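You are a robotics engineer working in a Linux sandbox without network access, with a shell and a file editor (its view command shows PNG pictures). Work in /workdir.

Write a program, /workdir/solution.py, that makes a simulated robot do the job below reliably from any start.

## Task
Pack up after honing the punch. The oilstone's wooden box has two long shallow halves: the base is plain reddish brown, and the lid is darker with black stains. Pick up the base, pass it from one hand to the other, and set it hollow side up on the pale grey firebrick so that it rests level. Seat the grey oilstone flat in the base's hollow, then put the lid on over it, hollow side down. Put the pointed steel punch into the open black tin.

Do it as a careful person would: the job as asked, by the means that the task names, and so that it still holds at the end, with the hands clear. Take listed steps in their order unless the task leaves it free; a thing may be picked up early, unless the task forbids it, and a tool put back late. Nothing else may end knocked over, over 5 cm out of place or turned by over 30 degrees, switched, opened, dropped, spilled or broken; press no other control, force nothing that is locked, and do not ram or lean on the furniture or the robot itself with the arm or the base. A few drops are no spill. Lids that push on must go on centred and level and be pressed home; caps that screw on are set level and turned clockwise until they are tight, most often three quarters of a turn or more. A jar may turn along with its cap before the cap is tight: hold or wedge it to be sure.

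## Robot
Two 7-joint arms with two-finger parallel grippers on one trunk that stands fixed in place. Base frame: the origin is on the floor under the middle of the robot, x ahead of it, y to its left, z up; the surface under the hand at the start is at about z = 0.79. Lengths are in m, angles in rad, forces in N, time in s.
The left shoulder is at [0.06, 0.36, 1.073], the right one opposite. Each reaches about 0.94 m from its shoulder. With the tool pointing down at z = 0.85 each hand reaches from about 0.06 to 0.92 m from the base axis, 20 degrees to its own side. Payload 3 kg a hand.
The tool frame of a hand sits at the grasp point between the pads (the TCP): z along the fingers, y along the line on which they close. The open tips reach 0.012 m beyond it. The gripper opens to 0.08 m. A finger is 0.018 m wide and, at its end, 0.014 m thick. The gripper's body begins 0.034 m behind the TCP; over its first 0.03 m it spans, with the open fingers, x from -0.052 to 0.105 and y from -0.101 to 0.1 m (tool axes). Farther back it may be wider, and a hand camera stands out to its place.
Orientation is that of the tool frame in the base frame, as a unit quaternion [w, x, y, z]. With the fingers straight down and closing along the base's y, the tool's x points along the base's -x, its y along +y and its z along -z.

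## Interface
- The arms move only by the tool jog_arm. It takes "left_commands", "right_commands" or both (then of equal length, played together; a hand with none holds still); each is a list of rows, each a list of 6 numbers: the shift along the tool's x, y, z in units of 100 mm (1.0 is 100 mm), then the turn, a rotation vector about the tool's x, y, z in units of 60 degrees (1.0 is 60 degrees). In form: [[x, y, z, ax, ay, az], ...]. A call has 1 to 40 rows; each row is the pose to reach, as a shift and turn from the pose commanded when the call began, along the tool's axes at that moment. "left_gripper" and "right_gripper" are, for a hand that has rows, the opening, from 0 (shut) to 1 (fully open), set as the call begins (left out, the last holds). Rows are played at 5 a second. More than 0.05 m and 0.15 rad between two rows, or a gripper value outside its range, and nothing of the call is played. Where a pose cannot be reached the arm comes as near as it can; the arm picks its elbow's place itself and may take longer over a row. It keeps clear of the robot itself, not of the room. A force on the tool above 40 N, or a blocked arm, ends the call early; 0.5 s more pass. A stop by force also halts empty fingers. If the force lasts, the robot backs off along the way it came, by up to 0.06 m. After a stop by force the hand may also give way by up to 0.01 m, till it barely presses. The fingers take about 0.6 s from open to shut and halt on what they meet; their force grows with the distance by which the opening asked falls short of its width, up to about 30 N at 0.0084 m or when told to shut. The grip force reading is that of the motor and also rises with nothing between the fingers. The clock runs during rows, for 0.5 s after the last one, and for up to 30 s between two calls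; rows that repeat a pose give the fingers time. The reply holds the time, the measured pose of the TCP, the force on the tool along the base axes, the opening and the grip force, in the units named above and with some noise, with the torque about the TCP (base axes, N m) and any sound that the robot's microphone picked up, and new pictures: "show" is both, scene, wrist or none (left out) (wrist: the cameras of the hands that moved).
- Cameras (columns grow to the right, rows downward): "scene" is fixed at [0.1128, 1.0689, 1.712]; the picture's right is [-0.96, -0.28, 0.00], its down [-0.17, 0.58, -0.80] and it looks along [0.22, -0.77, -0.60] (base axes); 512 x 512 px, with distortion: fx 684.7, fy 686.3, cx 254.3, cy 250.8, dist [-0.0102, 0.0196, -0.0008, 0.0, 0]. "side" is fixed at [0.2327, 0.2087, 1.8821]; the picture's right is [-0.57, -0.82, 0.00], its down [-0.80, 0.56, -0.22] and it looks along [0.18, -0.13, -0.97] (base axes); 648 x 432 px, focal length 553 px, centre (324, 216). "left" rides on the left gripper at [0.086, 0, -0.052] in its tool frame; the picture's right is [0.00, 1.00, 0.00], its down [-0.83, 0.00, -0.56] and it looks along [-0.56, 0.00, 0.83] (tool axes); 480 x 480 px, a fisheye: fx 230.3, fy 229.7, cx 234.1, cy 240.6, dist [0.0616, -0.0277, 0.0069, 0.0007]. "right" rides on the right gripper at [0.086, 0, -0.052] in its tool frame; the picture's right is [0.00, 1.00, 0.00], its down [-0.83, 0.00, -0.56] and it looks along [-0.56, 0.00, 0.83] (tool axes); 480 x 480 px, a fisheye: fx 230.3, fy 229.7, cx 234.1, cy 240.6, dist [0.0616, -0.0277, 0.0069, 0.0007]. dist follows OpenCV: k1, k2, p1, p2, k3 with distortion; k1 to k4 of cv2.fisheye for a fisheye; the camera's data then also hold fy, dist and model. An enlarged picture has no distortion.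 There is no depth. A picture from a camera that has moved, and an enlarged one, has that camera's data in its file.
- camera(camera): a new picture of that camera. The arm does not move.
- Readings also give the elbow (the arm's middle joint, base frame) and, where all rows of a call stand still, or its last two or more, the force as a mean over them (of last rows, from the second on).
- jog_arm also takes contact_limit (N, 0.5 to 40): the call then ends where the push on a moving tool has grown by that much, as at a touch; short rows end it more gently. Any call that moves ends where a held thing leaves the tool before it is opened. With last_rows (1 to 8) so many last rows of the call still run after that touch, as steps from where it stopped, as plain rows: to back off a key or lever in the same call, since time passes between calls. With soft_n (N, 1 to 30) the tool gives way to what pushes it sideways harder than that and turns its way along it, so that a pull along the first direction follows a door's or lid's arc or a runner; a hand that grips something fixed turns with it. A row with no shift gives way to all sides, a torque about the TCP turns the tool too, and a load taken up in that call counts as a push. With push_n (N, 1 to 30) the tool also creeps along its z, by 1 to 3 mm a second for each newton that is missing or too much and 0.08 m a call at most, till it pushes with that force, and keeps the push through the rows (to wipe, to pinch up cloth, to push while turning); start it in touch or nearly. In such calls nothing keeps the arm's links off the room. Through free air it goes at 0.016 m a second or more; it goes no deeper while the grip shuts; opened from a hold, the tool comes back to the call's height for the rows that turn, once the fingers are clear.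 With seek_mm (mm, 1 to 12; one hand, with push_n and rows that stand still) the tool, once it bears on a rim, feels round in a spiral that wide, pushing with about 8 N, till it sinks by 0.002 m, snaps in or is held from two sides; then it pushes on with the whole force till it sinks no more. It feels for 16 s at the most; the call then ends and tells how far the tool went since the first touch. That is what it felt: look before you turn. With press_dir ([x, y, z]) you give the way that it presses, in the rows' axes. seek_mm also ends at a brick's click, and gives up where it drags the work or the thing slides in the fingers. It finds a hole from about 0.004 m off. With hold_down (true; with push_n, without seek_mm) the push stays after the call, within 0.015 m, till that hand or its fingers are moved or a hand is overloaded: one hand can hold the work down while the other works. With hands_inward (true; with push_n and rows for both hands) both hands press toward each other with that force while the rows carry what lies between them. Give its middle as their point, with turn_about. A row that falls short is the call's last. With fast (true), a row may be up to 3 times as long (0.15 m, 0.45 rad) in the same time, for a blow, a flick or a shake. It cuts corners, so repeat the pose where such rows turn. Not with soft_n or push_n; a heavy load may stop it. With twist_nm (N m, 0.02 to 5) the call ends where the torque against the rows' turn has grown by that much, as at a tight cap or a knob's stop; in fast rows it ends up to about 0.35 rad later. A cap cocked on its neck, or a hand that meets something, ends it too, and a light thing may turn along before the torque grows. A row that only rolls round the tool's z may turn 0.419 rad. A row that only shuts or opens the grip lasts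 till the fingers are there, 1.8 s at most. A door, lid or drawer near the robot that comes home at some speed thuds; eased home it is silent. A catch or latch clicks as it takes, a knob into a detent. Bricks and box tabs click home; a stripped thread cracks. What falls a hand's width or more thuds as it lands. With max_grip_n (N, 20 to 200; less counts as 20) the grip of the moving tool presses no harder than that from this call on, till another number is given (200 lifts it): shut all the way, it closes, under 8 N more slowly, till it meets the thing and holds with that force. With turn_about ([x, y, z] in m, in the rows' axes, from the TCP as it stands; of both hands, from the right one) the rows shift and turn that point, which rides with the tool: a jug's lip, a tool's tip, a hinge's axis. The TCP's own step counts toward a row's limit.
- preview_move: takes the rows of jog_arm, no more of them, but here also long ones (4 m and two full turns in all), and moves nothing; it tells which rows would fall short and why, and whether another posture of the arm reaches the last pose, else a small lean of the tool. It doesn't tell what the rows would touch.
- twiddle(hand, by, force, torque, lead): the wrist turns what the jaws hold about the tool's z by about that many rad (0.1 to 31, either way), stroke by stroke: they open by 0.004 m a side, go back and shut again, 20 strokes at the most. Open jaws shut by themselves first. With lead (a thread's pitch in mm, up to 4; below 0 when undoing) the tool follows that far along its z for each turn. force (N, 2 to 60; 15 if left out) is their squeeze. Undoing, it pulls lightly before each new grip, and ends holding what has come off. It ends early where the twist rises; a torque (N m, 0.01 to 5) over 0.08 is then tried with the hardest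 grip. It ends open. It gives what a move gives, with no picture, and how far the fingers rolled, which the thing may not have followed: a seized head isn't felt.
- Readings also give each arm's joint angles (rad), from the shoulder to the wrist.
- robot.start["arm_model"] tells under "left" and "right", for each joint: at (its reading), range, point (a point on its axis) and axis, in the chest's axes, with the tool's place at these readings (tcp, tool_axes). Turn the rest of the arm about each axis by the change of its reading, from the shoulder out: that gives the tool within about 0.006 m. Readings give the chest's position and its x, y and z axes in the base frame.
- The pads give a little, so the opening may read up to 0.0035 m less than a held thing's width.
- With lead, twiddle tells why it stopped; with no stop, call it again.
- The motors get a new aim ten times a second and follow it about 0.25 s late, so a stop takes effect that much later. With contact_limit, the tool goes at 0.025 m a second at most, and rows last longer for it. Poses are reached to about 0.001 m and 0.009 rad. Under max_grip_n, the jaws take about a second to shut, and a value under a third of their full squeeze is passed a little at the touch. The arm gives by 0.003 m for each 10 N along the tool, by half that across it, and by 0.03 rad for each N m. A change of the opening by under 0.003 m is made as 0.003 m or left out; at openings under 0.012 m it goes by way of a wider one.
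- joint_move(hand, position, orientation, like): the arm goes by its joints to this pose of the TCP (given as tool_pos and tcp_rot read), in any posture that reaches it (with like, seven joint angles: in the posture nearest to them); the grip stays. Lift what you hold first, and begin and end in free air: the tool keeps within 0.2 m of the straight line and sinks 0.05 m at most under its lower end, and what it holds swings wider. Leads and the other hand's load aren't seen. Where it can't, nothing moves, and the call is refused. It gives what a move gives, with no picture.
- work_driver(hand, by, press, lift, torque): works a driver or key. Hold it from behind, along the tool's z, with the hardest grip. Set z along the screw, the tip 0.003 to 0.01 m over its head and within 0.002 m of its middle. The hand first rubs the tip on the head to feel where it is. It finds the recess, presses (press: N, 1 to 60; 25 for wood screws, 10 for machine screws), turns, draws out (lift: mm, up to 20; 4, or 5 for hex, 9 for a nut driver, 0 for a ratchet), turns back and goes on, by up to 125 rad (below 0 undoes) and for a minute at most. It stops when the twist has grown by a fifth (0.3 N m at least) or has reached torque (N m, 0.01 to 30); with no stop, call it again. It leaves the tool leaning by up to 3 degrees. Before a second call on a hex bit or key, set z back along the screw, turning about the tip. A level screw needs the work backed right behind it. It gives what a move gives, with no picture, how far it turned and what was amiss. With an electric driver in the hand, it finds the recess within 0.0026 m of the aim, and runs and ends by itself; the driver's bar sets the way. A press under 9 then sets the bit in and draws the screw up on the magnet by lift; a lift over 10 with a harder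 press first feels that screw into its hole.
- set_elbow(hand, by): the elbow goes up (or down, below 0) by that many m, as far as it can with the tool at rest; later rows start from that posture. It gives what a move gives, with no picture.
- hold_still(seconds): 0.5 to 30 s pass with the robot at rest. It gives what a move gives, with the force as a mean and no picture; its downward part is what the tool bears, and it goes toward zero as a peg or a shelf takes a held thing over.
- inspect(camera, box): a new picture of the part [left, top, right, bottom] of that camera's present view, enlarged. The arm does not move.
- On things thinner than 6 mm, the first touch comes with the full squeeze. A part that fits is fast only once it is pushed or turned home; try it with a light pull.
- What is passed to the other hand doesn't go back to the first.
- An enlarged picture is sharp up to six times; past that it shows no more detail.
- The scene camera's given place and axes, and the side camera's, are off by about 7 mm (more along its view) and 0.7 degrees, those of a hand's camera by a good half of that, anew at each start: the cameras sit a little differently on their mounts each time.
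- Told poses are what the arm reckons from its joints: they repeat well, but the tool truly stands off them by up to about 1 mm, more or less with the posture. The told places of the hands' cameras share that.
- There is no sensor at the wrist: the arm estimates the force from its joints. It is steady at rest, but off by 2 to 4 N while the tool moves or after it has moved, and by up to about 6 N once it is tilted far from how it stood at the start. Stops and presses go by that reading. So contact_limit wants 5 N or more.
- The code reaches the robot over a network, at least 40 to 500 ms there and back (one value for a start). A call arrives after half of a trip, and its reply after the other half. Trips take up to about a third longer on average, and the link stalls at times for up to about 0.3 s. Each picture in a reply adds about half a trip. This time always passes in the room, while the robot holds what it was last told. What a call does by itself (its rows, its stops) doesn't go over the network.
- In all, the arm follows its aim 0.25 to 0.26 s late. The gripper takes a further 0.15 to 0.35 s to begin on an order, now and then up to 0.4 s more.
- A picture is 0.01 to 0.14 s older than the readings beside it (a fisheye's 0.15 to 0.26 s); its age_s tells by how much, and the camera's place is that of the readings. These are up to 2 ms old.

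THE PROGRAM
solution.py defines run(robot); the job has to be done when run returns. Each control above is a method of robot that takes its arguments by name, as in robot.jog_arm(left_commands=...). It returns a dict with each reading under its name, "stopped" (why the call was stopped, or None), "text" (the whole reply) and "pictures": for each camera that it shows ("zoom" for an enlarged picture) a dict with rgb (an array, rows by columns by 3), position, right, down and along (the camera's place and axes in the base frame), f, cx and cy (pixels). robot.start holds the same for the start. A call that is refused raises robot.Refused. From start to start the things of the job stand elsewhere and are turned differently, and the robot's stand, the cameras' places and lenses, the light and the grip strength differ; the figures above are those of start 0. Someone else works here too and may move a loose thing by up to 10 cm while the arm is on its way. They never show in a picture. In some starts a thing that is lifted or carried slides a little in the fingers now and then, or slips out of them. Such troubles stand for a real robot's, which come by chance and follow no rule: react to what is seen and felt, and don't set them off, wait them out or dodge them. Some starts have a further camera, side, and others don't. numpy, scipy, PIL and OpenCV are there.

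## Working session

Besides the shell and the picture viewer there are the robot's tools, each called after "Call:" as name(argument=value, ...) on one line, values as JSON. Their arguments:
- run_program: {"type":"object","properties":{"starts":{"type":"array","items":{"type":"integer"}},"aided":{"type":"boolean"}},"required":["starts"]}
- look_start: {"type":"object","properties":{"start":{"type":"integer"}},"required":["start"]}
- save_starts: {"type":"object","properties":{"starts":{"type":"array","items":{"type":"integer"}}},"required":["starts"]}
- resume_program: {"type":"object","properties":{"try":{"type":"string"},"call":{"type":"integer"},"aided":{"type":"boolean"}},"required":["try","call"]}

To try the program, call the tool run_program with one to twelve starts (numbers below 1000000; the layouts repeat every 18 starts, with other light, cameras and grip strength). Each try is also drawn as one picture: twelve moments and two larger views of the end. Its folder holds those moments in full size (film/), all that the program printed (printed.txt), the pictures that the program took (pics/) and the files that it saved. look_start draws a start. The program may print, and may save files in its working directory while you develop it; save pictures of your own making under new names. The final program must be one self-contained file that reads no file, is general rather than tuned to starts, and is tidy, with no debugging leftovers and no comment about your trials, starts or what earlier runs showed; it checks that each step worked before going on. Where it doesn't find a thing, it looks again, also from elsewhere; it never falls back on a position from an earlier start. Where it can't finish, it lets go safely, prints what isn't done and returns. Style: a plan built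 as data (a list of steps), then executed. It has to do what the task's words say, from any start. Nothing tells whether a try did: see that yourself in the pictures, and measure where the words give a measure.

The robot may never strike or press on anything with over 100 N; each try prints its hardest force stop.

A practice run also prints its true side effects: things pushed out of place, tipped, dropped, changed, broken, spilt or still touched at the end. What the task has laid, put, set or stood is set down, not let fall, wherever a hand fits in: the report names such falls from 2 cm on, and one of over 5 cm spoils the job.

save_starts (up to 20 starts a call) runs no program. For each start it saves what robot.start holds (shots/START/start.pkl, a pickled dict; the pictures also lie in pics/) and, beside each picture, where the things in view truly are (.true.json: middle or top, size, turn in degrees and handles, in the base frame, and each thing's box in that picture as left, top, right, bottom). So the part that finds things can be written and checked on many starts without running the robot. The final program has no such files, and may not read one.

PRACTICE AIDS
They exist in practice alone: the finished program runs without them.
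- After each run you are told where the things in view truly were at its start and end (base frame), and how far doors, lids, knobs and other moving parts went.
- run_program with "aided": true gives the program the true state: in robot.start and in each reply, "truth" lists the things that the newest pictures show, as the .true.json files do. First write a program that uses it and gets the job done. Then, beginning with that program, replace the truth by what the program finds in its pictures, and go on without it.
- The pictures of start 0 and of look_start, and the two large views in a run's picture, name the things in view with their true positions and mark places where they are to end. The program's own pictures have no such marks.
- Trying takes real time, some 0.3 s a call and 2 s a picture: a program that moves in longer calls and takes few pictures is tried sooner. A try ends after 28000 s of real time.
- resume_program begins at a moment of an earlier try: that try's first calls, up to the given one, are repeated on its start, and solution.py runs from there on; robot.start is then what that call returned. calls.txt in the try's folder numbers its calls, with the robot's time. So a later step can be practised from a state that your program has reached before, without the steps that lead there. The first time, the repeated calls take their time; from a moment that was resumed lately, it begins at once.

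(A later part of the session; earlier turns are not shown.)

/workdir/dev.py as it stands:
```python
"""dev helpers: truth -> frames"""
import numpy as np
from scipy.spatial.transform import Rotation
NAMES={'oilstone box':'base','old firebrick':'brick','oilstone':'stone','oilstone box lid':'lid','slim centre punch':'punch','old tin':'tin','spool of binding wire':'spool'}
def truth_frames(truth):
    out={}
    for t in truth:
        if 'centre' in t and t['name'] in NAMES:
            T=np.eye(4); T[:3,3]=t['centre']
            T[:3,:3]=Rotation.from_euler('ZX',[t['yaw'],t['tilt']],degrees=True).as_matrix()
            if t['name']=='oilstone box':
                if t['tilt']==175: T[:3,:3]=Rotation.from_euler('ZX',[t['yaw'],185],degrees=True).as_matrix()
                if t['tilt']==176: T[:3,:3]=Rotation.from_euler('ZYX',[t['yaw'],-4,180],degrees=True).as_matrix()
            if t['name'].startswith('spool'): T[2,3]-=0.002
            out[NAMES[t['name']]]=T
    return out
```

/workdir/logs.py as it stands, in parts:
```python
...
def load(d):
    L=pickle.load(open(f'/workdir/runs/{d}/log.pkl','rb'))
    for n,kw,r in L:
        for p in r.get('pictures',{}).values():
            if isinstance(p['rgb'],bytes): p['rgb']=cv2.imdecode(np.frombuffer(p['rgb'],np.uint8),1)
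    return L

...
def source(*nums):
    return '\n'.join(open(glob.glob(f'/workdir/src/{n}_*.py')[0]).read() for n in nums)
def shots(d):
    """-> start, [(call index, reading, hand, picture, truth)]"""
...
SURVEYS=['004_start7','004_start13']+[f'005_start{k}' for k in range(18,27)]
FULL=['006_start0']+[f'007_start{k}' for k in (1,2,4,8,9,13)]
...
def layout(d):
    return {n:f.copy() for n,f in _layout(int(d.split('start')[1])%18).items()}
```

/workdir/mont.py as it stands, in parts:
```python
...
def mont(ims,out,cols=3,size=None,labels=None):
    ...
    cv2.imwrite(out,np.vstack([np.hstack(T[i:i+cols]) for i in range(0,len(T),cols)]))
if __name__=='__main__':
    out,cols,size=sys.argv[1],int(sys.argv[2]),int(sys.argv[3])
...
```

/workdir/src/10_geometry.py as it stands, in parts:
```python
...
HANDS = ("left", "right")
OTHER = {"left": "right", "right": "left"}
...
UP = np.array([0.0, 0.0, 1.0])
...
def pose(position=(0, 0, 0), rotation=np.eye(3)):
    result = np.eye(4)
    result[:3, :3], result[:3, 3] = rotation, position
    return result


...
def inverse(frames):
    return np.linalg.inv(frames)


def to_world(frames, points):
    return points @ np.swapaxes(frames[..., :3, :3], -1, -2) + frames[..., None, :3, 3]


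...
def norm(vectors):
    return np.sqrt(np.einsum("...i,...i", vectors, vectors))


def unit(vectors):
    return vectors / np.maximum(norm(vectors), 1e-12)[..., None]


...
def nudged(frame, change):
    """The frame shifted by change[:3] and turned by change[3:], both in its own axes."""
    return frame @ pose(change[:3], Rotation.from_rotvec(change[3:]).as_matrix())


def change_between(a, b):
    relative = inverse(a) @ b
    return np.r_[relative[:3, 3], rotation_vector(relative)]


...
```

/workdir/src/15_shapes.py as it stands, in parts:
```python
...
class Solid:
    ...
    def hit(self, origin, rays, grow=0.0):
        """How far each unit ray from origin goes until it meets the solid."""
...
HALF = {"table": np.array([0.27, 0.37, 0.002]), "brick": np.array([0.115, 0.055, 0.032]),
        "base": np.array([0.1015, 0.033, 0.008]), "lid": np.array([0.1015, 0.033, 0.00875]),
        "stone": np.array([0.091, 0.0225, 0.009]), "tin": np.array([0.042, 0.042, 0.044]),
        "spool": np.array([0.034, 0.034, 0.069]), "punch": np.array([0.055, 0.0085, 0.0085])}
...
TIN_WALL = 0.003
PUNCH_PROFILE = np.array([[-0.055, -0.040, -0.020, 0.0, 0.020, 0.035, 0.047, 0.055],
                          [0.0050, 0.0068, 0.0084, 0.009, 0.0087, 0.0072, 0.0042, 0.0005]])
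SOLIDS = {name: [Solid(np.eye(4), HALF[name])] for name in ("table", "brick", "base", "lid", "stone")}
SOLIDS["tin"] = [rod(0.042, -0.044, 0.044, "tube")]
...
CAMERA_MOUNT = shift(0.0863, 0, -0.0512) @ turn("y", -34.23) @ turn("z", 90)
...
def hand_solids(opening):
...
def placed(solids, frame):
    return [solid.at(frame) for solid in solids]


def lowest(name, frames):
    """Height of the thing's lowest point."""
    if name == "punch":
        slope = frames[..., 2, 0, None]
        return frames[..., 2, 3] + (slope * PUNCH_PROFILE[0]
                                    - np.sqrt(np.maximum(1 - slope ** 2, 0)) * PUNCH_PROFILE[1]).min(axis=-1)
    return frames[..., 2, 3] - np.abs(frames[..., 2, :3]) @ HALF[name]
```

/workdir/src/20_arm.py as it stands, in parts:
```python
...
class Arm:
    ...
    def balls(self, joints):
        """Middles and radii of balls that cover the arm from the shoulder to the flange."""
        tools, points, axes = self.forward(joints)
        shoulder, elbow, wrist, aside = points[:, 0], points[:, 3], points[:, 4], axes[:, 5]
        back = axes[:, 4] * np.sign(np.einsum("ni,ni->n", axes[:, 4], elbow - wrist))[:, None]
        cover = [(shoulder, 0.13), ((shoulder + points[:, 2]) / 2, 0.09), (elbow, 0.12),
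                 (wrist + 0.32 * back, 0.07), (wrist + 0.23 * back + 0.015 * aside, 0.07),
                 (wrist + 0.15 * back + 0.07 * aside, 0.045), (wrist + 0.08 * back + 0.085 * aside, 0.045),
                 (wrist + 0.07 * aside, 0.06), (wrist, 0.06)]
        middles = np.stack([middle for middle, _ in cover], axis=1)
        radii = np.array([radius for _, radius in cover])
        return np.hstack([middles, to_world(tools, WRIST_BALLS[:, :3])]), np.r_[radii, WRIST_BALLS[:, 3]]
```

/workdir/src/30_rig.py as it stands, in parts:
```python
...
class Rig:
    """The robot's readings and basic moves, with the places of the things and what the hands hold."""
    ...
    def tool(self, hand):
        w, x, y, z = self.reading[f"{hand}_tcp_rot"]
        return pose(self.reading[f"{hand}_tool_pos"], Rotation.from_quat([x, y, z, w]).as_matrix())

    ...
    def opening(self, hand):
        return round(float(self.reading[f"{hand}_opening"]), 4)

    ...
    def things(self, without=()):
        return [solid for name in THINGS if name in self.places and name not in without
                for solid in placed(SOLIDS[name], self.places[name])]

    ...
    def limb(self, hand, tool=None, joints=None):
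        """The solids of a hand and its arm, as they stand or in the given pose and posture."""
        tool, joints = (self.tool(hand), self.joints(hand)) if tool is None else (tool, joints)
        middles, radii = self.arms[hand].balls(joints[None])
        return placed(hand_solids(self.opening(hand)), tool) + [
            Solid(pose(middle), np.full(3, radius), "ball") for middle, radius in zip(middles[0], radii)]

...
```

View /workdir/v/m2.png

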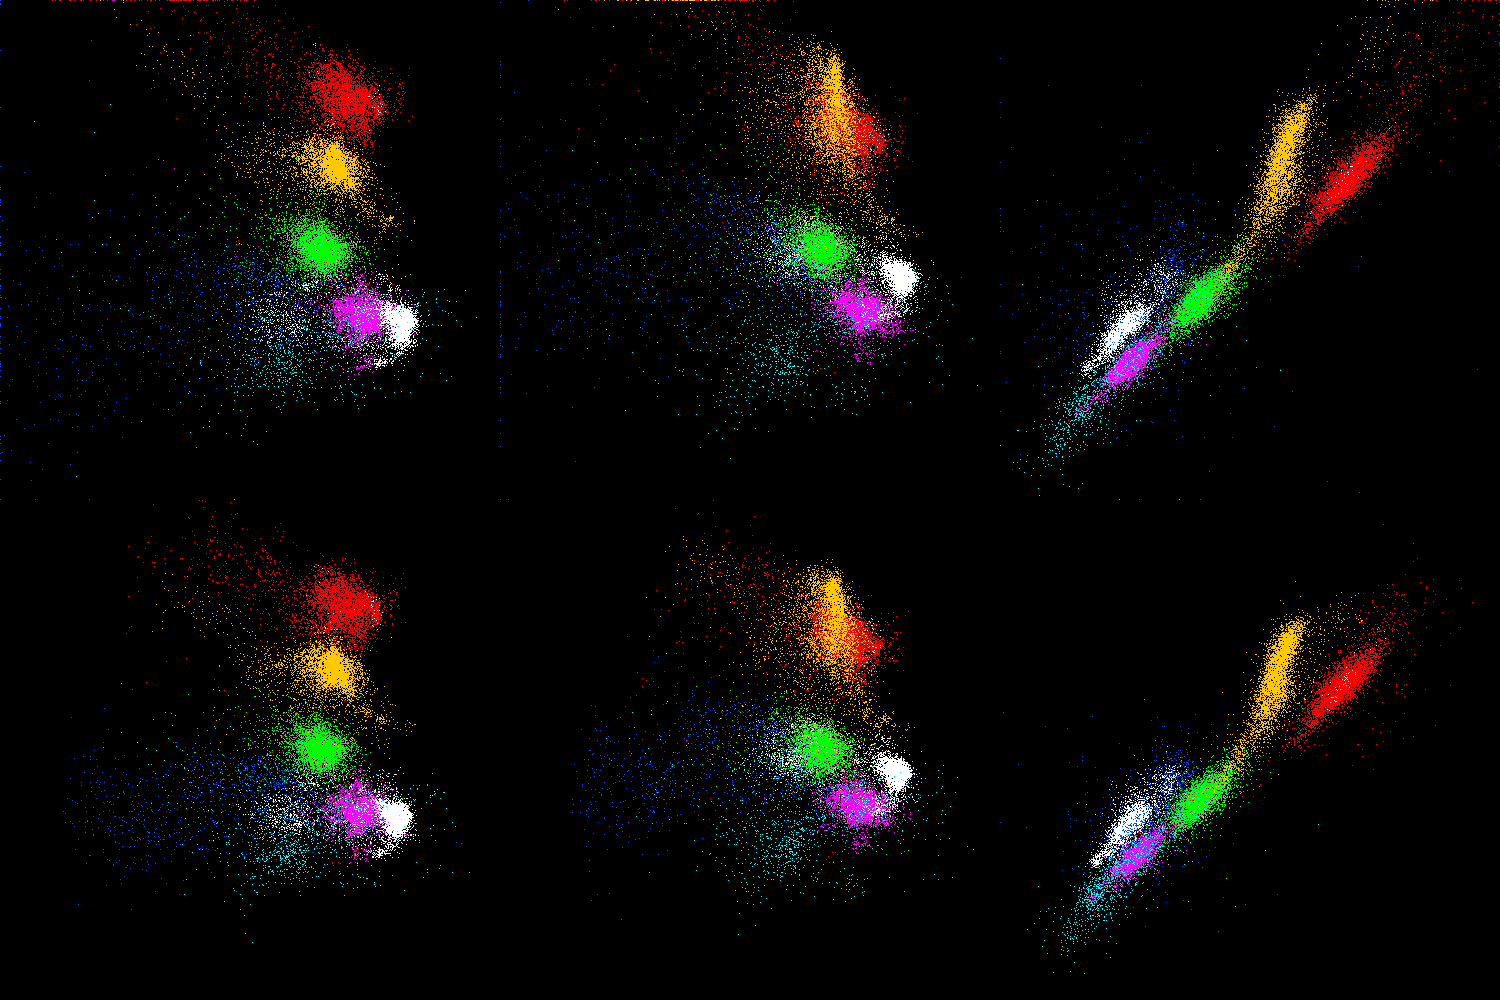

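```bash
cd /workdir && cat > fitcol.py <<'EOF'
import pickle,numpy as np,sys
np.set_printoptions(suppress=True,precision=3,linewidth=200)
D=pickle.load(open('/tmp/col.pkl','rb'))
M=np.array([[1/3,1/3,1/3],[1,0,-1],[1,-2,1]])
feat=lambda x: np.log(x+12)@M.T
ref={}
for r in D:
    if r['k']<6 and 'table' in r: ref.setdefault((r['run'],r['h']),[]).append(feat(r['table']))
ref={k:np.median(np.vstack(v),0) for k,v in ref.items()}
print('ref sd',np.std(list(ref.values()),0),np.mean(list(ref.values()),0))
rng=np.random.default_rng(0)
for n,K in (('none',3),('table',2),('brick',2),('base',2),('lid',3),('stone',2),('tin',2),('spool',3),('punch',2)):
    X=np.vstack([feat(r[n][:400])-ref[r['run'],r['h']] for r in D if n in r and not(r['held'] and r['k']>5)])
    X=X[rng.permutation(len(X))[:30000]]; best=None
    for t in range(4):
        mu=X[rng.integers(len(X),size=K)]; sd=np.tile(X.std(0),(K,1)); w=np.full(K,1/K)
        for it in range(60):
            p=w*np.exp(-.5*(((X[:,None]-mu)/sd)**2).sum(2))/sd.prod(1)/15.7; tot=p.sum(1,keepdims=True)+0.3
            q=p/tot; w=q.sum(0)/q.sum(); mu=q.T@X/q.sum(0)[:,None]; sd=np.sqrt(q.T@X**2/q.sum(0)[:,None]-mu**2+1e-6)
        ll=np.log(tot).mean()
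        if best is None or ll>best[0]: best=(ll,np.c_[w,mu,sd],q.sum()/len(X))
    print(n,round(best[0],2),round(best[2],2)); print(best[1])
EOF
python3 fitcol.py
python3 - <<'EOF'
import sys; sys.path.insert(0,'/workdir')
from logs import *; from mont import mont
ims=[];lab=[]
for d in ('007_start1','007_start8'):
    s,S=shots(d)
    for x in S[-6:]: ims.append(x[3]['rgb'][:,:,::-1]); lab.append(x[0])
mont([ims[k] for k in (0,2,3,5,7,8,10,11)],'v/m.png',4,400)
EOF
```

```text
ref sd [0.094 0.037 0.013] [ 4.211  0.136 -0.013]
none 2.98 0.92
[[ 0.19  -0.793 -0.246 -0.048  0.399  0.05   0.054]
 [ 0.604  0.003 -0.213 -0.007  0.232  0.069  0.02 ]
 [ 0.206  0.347 -0.319 -0.015  0.15   0.046  0.009]]
table 5.07 0.98
[[ 0.661  0.035 -0.008 -0.     0.118  0.029  0.011]
 [ 0.339 -0.109  0.006  0.001  0.186  0.05   0.019]]
brick 5.2 0.97
[[ 0.356  0.117 -0.11  -0.064  0.387  0.069  0.015]
 [ 0.644  0.646 -0.12  -0.063  0.07   0.019  0.008]]
base 4.67 0.95
[[ 0.841  0.24   0.337  0.043  0.144  0.036  0.011]
 [ 0.159 -0.185  0.349  0.028  0.309  0.065  0.018]]
lid 4.43 0.93
[[ 0.252  0.045  0.197 -0.022  0.209  0.05   0.017]
 [ 0.405  0.085  0.322 -0.087  0.091  0.021  0.013]
 [ 0.343  0.101  0.265 -0.061  0.137  0.025  0.013]]
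stone 6.29 0.99
[[ 0.324  0.238 -0.162 -0.01   0.129  0.039  0.011]
 [ 0.676  0.357 -0.164 -0.01   0.086  0.017  0.008]]
tin 2.9 0.94
[[ 0.648 -0.779 -0.125 -0.037  0.576  0.046  0.029]
 [ 0.352 -0.52  -0.018 -0.057  0.241  0.026  0.019]]
spool 4.61 0.94
[[ 0.696  0.143 -0.155 -0.043  0.127  0.017  0.01 ]
 [ 0.16   0.039  0.109 -0.012  0.347  0.153  0.014]
 [ 0.143 -0.664  0.195 -0.023  0.142  0.043  0.023]]
punch 2.92 0.93
[[ 0.311  0.267 -0.196 -0.015  0.371  0.066  0.012]
 [ 0.689 -0.339 -0.213 -0.004  0.303  0.09   0.022]]
```

View /workdir/v/m.png

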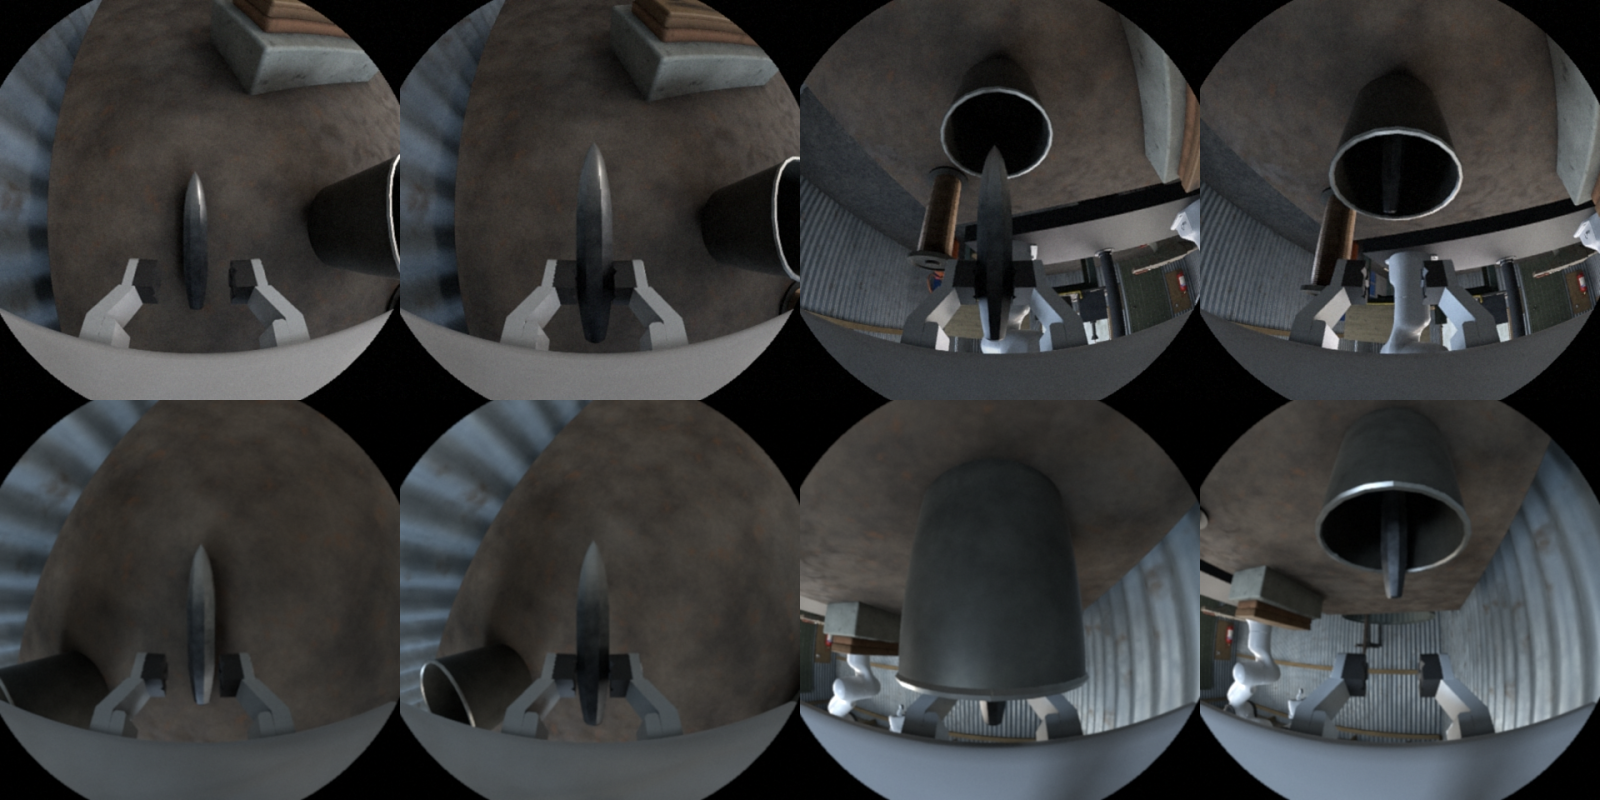

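```bash
cd /workdir && cat > src/40_views.py <<'EOF'
# ---------------------------------------------------------------- how things look

# A colour is (brightness, warmth, tint) in log units, less that of the table top. Each surface
# is a mix of blobs of such colours: (share, middle, spread).
COLOUR_AXES = np.array([[1 / 3, 1 / 3, 1 / 3], [1, 0, -1], [1, -2, 1]], np.float32)
BLACK_LEVEL = 12
PAINTS = {
    "room": [(0.8, (0.1, -0.23, -0.01), (0.35, 0.08, 0.025)), (0.2, (-0.8, -0.2, -0.04), (0.4, 0.08, 0.05))],
    "table": [(0.65, (0.03, -0.01, 0.0), (0.12, 0.03, 0.012)), (0.35, (-0.15, 0.01, 0.0), (0.22, 0.05, 0.019))],
    "brick": [(0.6, (0.64, -0.12, -0.063), (0.1, 0.025, 0.012)), (0.4, (0.1, -0.11, -0.064), (0.4, 0.07, 0.016))],
    "base": [(0.7, (0.24, 0.335, 0.043), (0.15, 0.04, 0.013)), (0.3, (-0.25, 0.33, 0.03), (0.45, 0.08, 0.022))],
    "lid": [(0.65, (0.09, 0.3, -0.075), (0.13, 0.04, 0.018)), (0.35, (-0.05, 0.22, -0.035), (0.3, 0.07, 0.022))],
    "stone": [(0.6, (0.35, -0.164, -0.01), (0.1, 0.022, 0.01)), (0.4, (0.15, -0.16, -0.01), (0.25, 0.045, 0.014))],
    "tin": [(0.65, (-0.8, -0.125, -0.037), (0.55, 0.05, 0.03)), (0.35, (-0.52, -0.02, -0.057), (0.25, 0.035, 0.02))],
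    "spool": [(0.6, (0.14, -0.155, -0.043), (0.18, 0.03, 0.012)), (0.4, (-0.3, 0.17, -0.018), (0.45, 0.1, 0.02))],
    "punch": [(0.3, (0.27, -0.2, -0.015), (0.4, 0.07, 0.014)), (0.7, (-0.35, -0.21, -0.005), (0.35, 0.08, 0.022))],
}
EDGE_RADIUS = {"table": (0.0, 0.0), "brick": (0.004, 0.004), "base": (0.001, 0.003), "lid": (0.002, 0.002),
               "stone": (0.001, 0.001)}


def likeness(name, colours):
    """Log density of the colours among those of a surface."""
    return np.log(0.3 + sum(share * np.exp(-0.5 * norm((colours - middle) / spread) ** 2) / (15.75 * np.prod(spread))
                            for share, middle, spread in PAINTS[name]))


@functools.cache
def facets(name, count):
    """Points spread evenly over a thing's surface, each with its outward normal times its area."""
    half, (u, v) = HALF[name], ((np.arange(count) + 0.5) * [[1 / count], [0.618034]]) % 1
    if name in PROFILES:
        along, radius = np.array(PROFILES[name])
        areas = np.r_[0, np.cumsum(np.pi * (radius[1:] + radius[:-1]) * np.hypot(np.diff(along), np.diff(radius)))]
        band = np.searchsorted(areas, u * areas[-1]) - 1
        out = np.column_stack([np.cos(2 * np.pi * v), np.sin(2 * np.pi * v), 0 * v])
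        points = out * np.interp(u * areas[-1], areas, radius)[:, None] + np.interp(u * areas[-1], areas, along)[:, None] * UP
        normals = unit(out * np.diff(along)[band, None] - UP * np.diff(radius)[band, None]) * areas[-1] / count
        order = [2, 0, 1] if name == "punch" else [0, 1, 2]
        return points[:, order], normals[:, order]
    points, normals, areas = [], [], 4 * half.prod() / half
    for axis, side in itertools.product(range(3), (-1, 1)):
        some = int(count * areas[axis] / areas.sum() / 2) + 1
        flat = ((np.arange(some)[:, None] + 0.5) * [1 / some, 0.618034]) % 1 * 2 - 1
        points.append(np.insert(flat, axis, side, axis=1) * half)
        normals.append(np.tile(side * np.eye(3)[axis] * areas[axis] / some, (some, 1)))
    return np.vstack(points), np.vstack(normals)


@functools.cache
def wires(name):
    """Stations along a thing's rounded edges: middle, direction, outward direction and radius."""
    half, stations = HALF[name], []
    if name == "punch":
        for x, side in itertools.product(np.linspace(-0.052, 0.052, 22), (-1, 1)):
            stations.append([x, 0, 0, side, 0, 0, 0, 0, 0, np.interp(x, *PROFILES[name])])
    elif name in PROFILES:
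        shaft, bead = {"tin": (0.04, 0.0015), "spool": (0.02, 0.001)}[name]
        for angle in np.linspace(0, 2 * np.pi, 40, endpoint=False):
            c, s, reach = np.cos(angle), np.sin(angle), half[0] - bead
            stations.append([reach * c, reach * s, half[2] - bead, -s, c, 0, 0.707 * c, 0.707 * s, 0.707, bead])
    else:
        for axis, a, b in itertools.product(range(2), (-1, 1), (-1, 1)):
            radius, out = EDGE_RADIUS[name][b > 0], np.insert([a, b], axis, 0)
            for part in np.linspace(-1, 1, int(110 * np.sqrt(half[axis]))):
                middle = out * (half - radius) + np.eye(3)[axis] * part * (half[axis] - 0.006)
                stations.append([*middle, *np.eye(3)[axis], *unit(out), radius])
    stations = np.array(stations)
    return stations[:, :3], stations[:, 3:6], stations[:, 6:9], stations[:, 9:]


def outline(name, eye):
    """The edges seen from eye, all in the thing's frame: points, directions, outward normals, and
    whether each lies against the background rather than against another face."""
    middles, alongs, outs, radii = wires(name)
    sights = unit(middles - eye)
    normals = unit(np.cross(sights, alongs))
    facing = np.einsum("ni,ni->n", normals, outs)
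    normals[facing < 0] *= -1
    skyline = (np.abs(facing) > 0.7) | (norm(outs) == 0)
    seen = skyline | (np.einsum("ni,ni->n", sights, outs) < 0)
    points = middles + radii * np.where(skyline[:, None], normals, outs)
    return points[seen], alongs[seen], normals[seen], skyline[seen]


# ---------------------------------------------------------------- pictures

COARSE = 2


class Camera:
    """A hand's fisheye camera: its lens, its frame in the tool's and the colour it gives the table."""

    def __init__(self, picture):
        self.focal = np.array([picture["f"], picture["fy"]])
        self.centre = np.array([picture["cx"], picture["cy"]])
        self.bend = np.r_[picture["dist"][::-1], 1.0]
        self.size = np.array(picture["rgb"].shape[1::-1])
        grid = np.stack(np.meshgrid(*(np.arange(0, size, COARSE) for size in self.size)), axis=-1)
        self.grid = self.rays(grid.reshape(-1, 2))
        self.field = ((self.grid[:, 2] > 0.47) & (np.minimum(grid, self.size - grid).min(axis=-1) > 4).ravel())
        self.mount = CAMERA_MOUNT
        self.table_colour = None

    def pixels(self, points):
        aside = norm(points[..., :2]) + 1e-12
        angle = np.arctan2(aside, points[..., 2])
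        return points[..., :2] * (angle * np.polyval(self.bend, angle ** 2) / aside)[..., None] * self.focal + self.centre

    def rays(self, pixels):
        flat, angles = (pixels - self.centre) / self.focal, np.linspace(0, 1.7, 1000)
        angle = np.interp(norm(flat), angles * np.polyval(self.bend, angles ** 2), angles)[..., None]
        return np.concatenate([unit(flat) * np.sin(angle), np.cos(angle)], axis=-1)

    def cells(self, points):
        """For each point, the index of the nearest of the grid's rays."""
        columns, rows = self.size // COARSE
        cells = np.clip(self.pixels(points) / COARSE + 0.5, 0, (columns - 1, rows - 1)).astype(int)
        return cells[..., 1] * columns + cells[..., 0]


class View:
    """A picture, with where it was taken and what parts of the robot stand in it."""

    def __init__(self, rig, hand, camera, picture):
        axes = np.column_stack([picture["right"], picture["down"], picture["along"]]) @ CAMERA_MOUNT[:3, :3].T
        self.hand, self.camera = hand, camera
        self.tool = pose(rig.tool(hand)[:3, 3], Rotation.from_matrix(axes).as_matrix())
        self.sway = np.eye(4)
        self.image = cv2.GaussianBlur(picture["rgb"].astype(np.float32), (0, 0), 0.8) + BLACK_LEVEL
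        self.colours = np.log(self.image[::COARSE, ::COARSE]).reshape(-1, 3) @ COLOUR_AXES.T
        limbs = placed(hand_solids(rig.opening(hand))[:7], self.tool) + rig.limb(OTHER[hand])
        self.limb_depth = self.depth_of(limbs, 0.003) * camera.field
        self.drawn, self.likenesses = {}, {}

    @property
    def eye(self):
        return self.tool @ self.camera.mount @ self.sway

    def depth_of(self, solids, grow=0.0):
        eye = self.eye
        rays = self.camera.grid @ eye[:3, :3].T
        return np.min([solid.hit(eye[:3, 3], rays, grow) for solid in solids], axis=0)

    def likeness(self, name):
        if name not in self.likenesses:
            self.likenesses[name] = likeness(name, self.colours - self.camera.table_colour) + 3.0 * (name == "room")
        return self.likenesses[name]

    def expected(self, places):
        """For each of the grid's rays, the depth and the index of the nearest of the placed things."""
        depths = []
        for name, frame in places.items():
            seen_as = inverse(self.eye) @ frame
            if name not in self.drawn or np.abs(self.drawn[name][0] - seen_as).max() > 0.001:
                self.drawn[name] = seen_as, self.depth_of(placed(SOLIDS[name], frame))
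            depths.append(self.drawn[name][1])
        depths = np.array(depths + [np.full(len(self.colours), 9.0)])
        return depths.min(axis=0), depths.argmin(axis=0)

    def witness(self, name, others):
        """A function that tells, for frames of a thing, how many pixels speak for it less those that
        speak against it, how many would show it, and how many it would cover in all."""
        depth, owner = self.expected(others)
        depth = np.minimum(depth + 0.003, self.limb_depth)
        rivals = np.choose(owner, [self.likeness(other) for other in (*others, "room")])
        votes = np.clip((self.likeness(name) - rivals) / 3, -1, 1)
        to_eye, pixels = inverse(self.eye), self.camera.focal.prod()

        def testify(frames, count):
            (points, normals), frames = facets(name, count), to_eye @ frames
            eyes = -np.einsum("nji,nj->ni", frames[:, :3, :3], frames[:, :3, 3])
            facing = eyes @ normals.T - np.einsum("ni,ni->n", points, normals)
            which, front = np.nonzero(facing > 0)
            points = to_world(frames, points)[which, front]
            away, cells = norm(points), self.camera.cells(points)
            cover = pixels * facing[which, front] / away ** 3
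            shown = cover * (away < depth[cells])
            return np.array([np.bincount(which, weights, len(frames)) for weights in (shown * votes[cells], shown, cover)])
        return testify

    def sample(self, pixels):
        pixels = pixels.astype(np.float32).reshape(len(pixels), -1, 2)
        return cv2.remap(self.image, pixels, None, cv2.INTER_CUBIC, borderMode=cv2.BORDER_REPLICATE)

    def unhidden(self, others):
        """Depths up to which nothing hides, or nearly hides, what lies along the grid's rays."""
        depth = np.minimum(self.expected(others)[0] + 0.004, self.limb_depth)
        return ndimage.minimum_filter(depth.reshape(self.camera.size[::-1] // COARSE), 3).ravel()

    def edges(self, name, frame, clear, reach):
        """The thing's edges as found within reach of where they should be: for each its point and
        normal in the thing's frame, the ray that shows it, its trust and how many were sought."""
        seen_as, camera = inverse(self.eye) @ frame, self.camera
        points, alongs, normals, skyline = outline(name, inverse(seen_as)[:3, 3])
        spots = to_world(seen_as, points)
        grounded = (to_world(frame, points)[:, 2] < frame[2, 3] - 0.3 * HALF[name][2]) & (name != "punch")
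        keep = (norm(spots) * 0.98 < clear[camera.cells(spots)]) & (skyline | ~grounded)
        if not keep.any():
            return None
        points, alongs, normals, spots = points[keep], alongs[keep], normals[keep], spots[keep]
        pixels = camera.pixels(spots)
        along = unit(camera.pixels(to_world(seen_as, points + 1e-4 * alongs)) - pixels)
        across = along[:, ::-1] * [1, -1]
        leeway = np.clip(reach * camera.focal[0] / norm(spots), 1.0, 12.0)[:, None]
        steps = np.arange(-2 * leeway.max() - 1, 2 * leeway.max() + 1.1, 0.5)
        lines = pixels[:, None] + steps[:, None] * across[:, None]
        profile = sum(self.sample(lines + aside * along[:, None]) for aside in (-2, -1, 0, 1, 2))
        change = np.gradient(profile, axis=1) / ndimage.uniform_filter1d(profile, 13, axis=1) @ COLOUR_AXES.T
        slope = norm(np.gradient(profile, axis=1) @ COLOUR_AXES.T * [1, 1.3, 1.3])
        peaks = (slope[:, 1:-1] >= slope[:, :-2]) & (slope[:, 1:-1] > slope[:, 2:])
        contrast = norm(change * [1, 1.3, 1.3])[:, 1:-1] * peaks
        best, each = (np.sqrt(contrast) * np.exp(-0.5 * (steps[1:-1] / leeway) ** 2)).argmax(axis=1), np.arange(len(spots))
        before, top, after = (slope[each, best + k] for k in range(3))
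        offset = steps[best + 1] + 0.25 * np.clip((before - after) / (before - 2 * top + after - 1e-9), -1, 1)
        trust = np.clip(contrast[each, best] / 0.02 - 0.3, 0, 1) * np.where(skyline & ~grounded, 1.0, 0.25)[keep]
        return points, normals, camera.rays(pixels + offset[:, None] * across), trust


EOF
python3 - <<'EOF'
import re
p='/workdir/src/15_shapes.py'; s=open(p).read()
a=s.index('PUNCH_PROFILE = '); b=s.index('SOLIDS = {name')
s=s[:a]+'''# The round things' radii at places along their axes.
PROFILES = {"punch": ((-0.055, -0.055, -0.040, -0.020, 0.0, 0.020, 0.035, 0.047, 0.055),
                      (0.0, 0.0050, 0.0068, 0.0084, 0.009, 0.0087, 0.0072, 0.0042, 0.0)),
            "tin": ((-0.044, 0.044, 0.044), (0.04, 0.041, 0.0)),
            "spool": ((-0.063, 0.063, 0.063, 0.069, 0.069), (0.02, 0.02, 0.034, 0.034, 0.0))}
'''+s[b:]
s=s.replace('''        slope = frames[..., 2, 0, None]
        return frames[..., 2, 3] + (slope * PUNCH_PROFILE[0]
                                    - np.sqrt(np.maximum(1 - slope ** 2, 0)) * PUNCH_PROFILE[1]).min(axis=-1)
''','''        slope, (along, radius) = frames[..., 2, 0, None], PROFILES[name]
        return frames[..., 2, 3] + (slope * along - np.sqrt(np.maximum(1 - slope ** 2, 0)) * radius).min(axis=-1)
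''')
open(p,'w').write(s)
EOF
cat > /tmp/ba.py <<'EOF'
# offline BA from truth initial poses: look at residuals per thing / edge class
import sys; sys.path.insert(0,'/workdir')
from logs import *; from mont import mont
exec(source(10,15,20,30,40))
np.set_printoptions(suppress=True,precision=2,linewidth=200)
class R: pass
def solve(views,P,cams,verbose=False,flat=('table','brick','tin','spool')):
    names=list(P); blocks=list(HANDS)+names+list(range(len(views))); ix={b:slice(6*i,6*i+6) for i,b in enumerate(blocks)}
    sig=np.concatenate([[.003]*3+[.006]*3]*2+[[.02,.02,.0005,.002,.002,.2] if n in flat else [.02]*3+[.2]*3 for n in names]+[[.0005]*3+[.001]*3]*len(views))
    x=np.zeros(len(sig))
    for reach in (.006,.004,.003,.002,.0015):
        clear={(k,n):v.unhidden({m:f for m,f in P.items() if m!=n and m!='table'}) for k,v in enumerate(views) for n in names}
        E=[(k,n,v.edges(n,P[n],clear[k,n],reach)) for k,v in enumerate(views) for n in names]
        for it in range(2):
            H=np.diag(sig**-2.); g=-x/sig**2; out=[]
            for k,n,e in E:
                if e is None: continue
                pts,nr,rays,tr=e; v=views[k]; S=inverse(v.eye)@P[n]; sp=to_world(S,pts); nc=nr@S[:3,:3].T; d=norm(sp)
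                r=230*((rays-sp/d[:,None])*nc).sum(1); s=230/d[:,None]
                J=np.zeros((len(r),len(sig))); J[:,ix[n]]=s*np.c_[nr,np.cross(pts,nr)]; J[:,ix[k]]=J[:,ix[v.hand]]=-s*np.c_[nc,np.cross(sp,nc)]
                sc=np.maximum(.6,reach*s[:,0]/2); w=tr/(1+(r/sc)**2)**2/(1.5**2+(.002*s[:,0])**2)
                H+=J.T@(w[:,None]*J); g+=J.T@(w*r); out.append((k,n,pts,r,r/s[:,0],tr,rays,nr))
            dx=np.linalg.solve(H,g); x+=dx
            for n in names: P[n]=nudged(P[n],dx[ix[n]])
            for h in HANDS: cams[h].mount=nudged(cams[h].mount,dx[ix[h]])
            for k,v in enumerate(views): v.sway=nudged(v.sway,dx[ix[k]])
    return x,ix,out,np.sqrt(np.diag(np.linalg.inv(H)))
def draw(views,out):
    ims=[cv2.resize(np.clip((v.image[:,:,::-1]-12)*1.5,0,255).astype('u1'),None,fx=2,fy=2,interpolation=cv2.INTER_CUBIC) for v in views]
    for k,n,pts,r,rm,tr,rays,nr in out:
        for p,rr,t in zip(views[k].camera.pixels(rays),r,tr):
            c=(0,255,0) if abs(rr)<.5 else ((0,0,255) if rr>0 else (255,100,0))
            if t>0.05: cv2.circle(ims[k],tuple(int(q) for q in p*2+1),1 if t>.3 else 0,c,-1)
    return ims
if __name__=='__main__':
  stats={}
  for d in SURVEYS+FULL:
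    s,S=shots(d); r=R(); r.start=s; rig=Rig(r); T=layout(d); cams={}; views=[]
    for i,rd,h,p,tr in S[:6]:
        rig.reading=rd; cams.setdefault(h,Camera(p)); views.append(View(rig,h,cams[h],p))
    P={n:f.copy() for n,f in T.items()}
    x,ix,out,sd=solve(views,P,cams)
    print(d,'L',x[ix['left']]*1e3,'R',x[ix['right']]*1e3,'sway',np.abs([x[ix[k]] for k in range(6)]).max(0)*1e3)
    for n in P: stats.setdefault(n,[]).append(np.r_[(P[n]-T[n])[:3,3]*1e3,np.degrees(change_between(T[n],P[n])[3:])])
    for k,n,pts,r,rm,tr,rays,nr in out: stats.setdefault((n,1),[]).extend(r[tr>.5]); stats.setdefault((n,0),[]).extend(r[(tr>.1)&(tr<.26)])
    if d=='007_start9': mont([i[100:800,:] for i in draw(views,out)[1:3]],'v/m.png',2)
  print('sd mount',sd[:6]*1e3)
  for n,a in stats.items():
    a=np.array(a); m=np.median(a,0); print(n,len(a),np.round(m,2),np.round(1.48*np.median(abs(a-m),0),2),abs(a).max(0) if a.ndim>1 else '')
EOF
time python3 /tmp/ba.py
```

```text
004_start7 L [ 0.91 -1.07  0.96 -4.75  4.57  2.55] R [-1.54 -0.04  1.56  4.06 -3.97  1.12] sway [0.21 0.17 0.27 0.4  0.26 0.2 ]
004_start13 L [-2.73  1.9   2.75 -4.6   4.54 -0.21] R [ 1.95  2.34  6.87  3.44  0.46 -3.21] sway [0.1  0.18 0.11 0.32 0.18 0.38]
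005_start18 L [ 3.45  1.31 -8.68  2.81  0.95 -0.72] R [ 3.21  2.4  -1.3  -4.08  2.62  3.63] sway [0.18 0.27 0.12 0.51 0.3  0.17]
005_start19 L [ 0.93 -1.16 -2.14 -6.47  9.02 -4.53] R [-2.45  1.95 -4.49  1.04 -6.99 -5.01] sway [0.12 0.16 0.15 0.26 0.39 0.42]
005_start20 L [-1.94  1.24  1.53 -6.98  1.56 -2.49] R [-0.78  0.28 -0.31  0.03 -5.32  7.19] sway [0.07 0.05 0.13 0.12 0.2  0.11]
005_start21 L [ 1.45 -2.59 -5.96 -8.84 -2.66 -2.45] R [-0.35 -1.45 -4.06  1.1   6.15  1.32] sway [0.11 0.16 0.28 0.33 0.36 0.25]
005_start22 L [2.71 0.04 0.98 2.6  0.22 6.37] R [ 0.28  1.87 -1.18 -2.74  1.52 -2.28] sway [0.12 0.17 0.15 0.27 0.37 0.52]
005_start23 L [-3.24  0.38 -1.42  3.37 -1.75 -0.85] R [ 1.29  2.   -2.05  3.32 -2.88  2.2 ] sway [0.18 0.06 0.16 0.2  0.43 0.17]
005_start24 L [ 1.86  2.97 -4.21 -2.59 -3.27  1.01] R [ 2.   -0.64 -4.68  2.28 -2.42 -1.36] sway [0.09 0.12 0.19 0.25 0.26 0.27]
005_start25 L [ 0.1  -0.41 -5.88  1.89 -5.03  0.5 ] R [-1.17 -1.59  2.09  4.12 -1.87 -4.02] sway [0.07 0.12 0.14 0.26 0.24 0.17]
005_start26 L [-0.41 -1.87 -2.06 -5.53 -2.87 -6.74] R [-0.35  2.15  3.36 -3.51 -7.03  2.23] sway [0.4  0.21 0.28 0.39 0.92 0.24]
006_start0 L [ 3.45 -2.11 -5.39 -3.88  2.49  0.51] R [ 1.35  0.11 -2.7   3.7  -1.7   1.64] sway [0.18 0.25 0.3  0.49 0.42 0.15]
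007_start1 L [ 0.49  1.58  2.3   0.95 -4.69  0.85] R [ 1.73  0.86 -3.01 -1.93  1.9   1.76] sway [0.12 0.07 0.2  0.19 0.33 0.28]
007_start2 L [ 2.57 -2.11 -8.04 -4.5  -1.04 -2.75] R [-0.04  0.12  4.63 -3.89  0.35 -2.26] sway [0.11 0.29 0.26 0.8  0.08 0.33]
007_start4 L [  1.31  -1.5   -0.48 -10.     3.29   3.64] R [  1.25   1.21  -0.47 -12.8    3.74   0.06] sway [0.25 0.42 0.26 1.03 0.41 0.45]
007_start8 L [ 0.44  2.91 -0.12 -8.18 -0.7  -0.52] R [ 0.78 -1.03  4.46 -4.79  2.42  0.56] sway [0.09 0.12 0.19 0.23 0.16 0.24]
007_start9 L [-1.63  1.49  3.   -3.21  2.85  2.39] R [ 2.27 -0.34  2.17  4.85 -9.19 -2.06] sway [0.14 0.1  0.2  0.22 0.32 0.28]
007_start13 L [-1.65  0.1   3.43 -7.96  2.31 -0.16] R [ 0.37  1.27  6.57  1.98  3.32 -4.61] sway [0.15 0.12 0.21 0.21 0.2  0.34]
sd mount [0.98 0.96 0.69 1.93 1.84 2.17]
base 18 [-0.79  0.33  0.05 -0.06  0.05 -0.35] [0.26 0.55 1.01 0.38 0.12 0.23] [1.75 2.46 5.28 2.4  0.31 0.63]
brick 18 [-0.91 -0.22  0.42 -0.    0.    0.2 ] [0.37 0.36 0.25 0.01 0.01 0.25] [1.51 1.69 0.69 0.01 0.01 0.52]
stone 18 [-0.39 -0.17  0.88  1.09  0.04 -0.07] [0.49 0.48 1.03 0.82 0.2  0.3 ] [1.62 1.49 3.71 3.25 0.44 0.59]
lid 18 [-0.73 -0.22  0.03 -0.96  0.11 -0.02] [0.91 0.49 1.25 1.81 0.5  0.34] [3.53 1.07 6.17 4.89 1.25 1.03]
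punch 18 [ 0.16  0.35 -0.06  0.   -0.36 -0.25] [0.57 0.86 4.82 0.02 1.75 0.56] [13.61  7.62 13.    0.2   4.83  2.11]
tin 18 [ 0.2   0.29  0.01 -0.    0.    0.  ] [3.21 1.4  0.04 0.   0.   0.  ] [4.84 2.92 0.1  0.   0.   0.  ]
spool 18 [ 1.24 -0.52  0.   -0.    0.   -0.  ] [1.09 1.26 0.04 0.   0.   0.  ] [3.34 2.86 0.1  0.   0.   0.  ]
table 18 [ 2.34 -4.61 -0.46 -0.01  0.06  0.01] [0.64 1.26 0.15 0.03 0.05 0.06] [4.67 6.37 0.81 0.07 0.15 0.17]
('base', 1) 5944 -0.02 0.16 
('base', 0) 4196 0.0 0.6 
('brick', 1) 6970 0.06 0.19 
('brick', 0) 9477 0.05 0.48 
('stone', 1) 4366 -0.0 0.12 
('stone', 0) 8396 -0.01 0.41 
('lid', 1) 5486 -0.05 0.18 
('lid', 0) 5546 -0.16 0.76 
('punch', 1) 3115 -0.07 0.66 
('punch', 0) 10 1.01 0.72 
('tin', 1) 1590 -0.1 0.57 
('tin', 0) 1373 -0.16 0.65 
('spool', 1) 1742 0.03 0.98 
('spool', 0) 1065 -0.08 1.4 
('table', 1) 15693 -0.08 0.36 
('table', 0) 1151 0.03 0.38 <string>:584: RuntimeWarning: invalid value encountered in multiply

real	0m27.317s
user	0m37.385s
sys	0m0.255s
```

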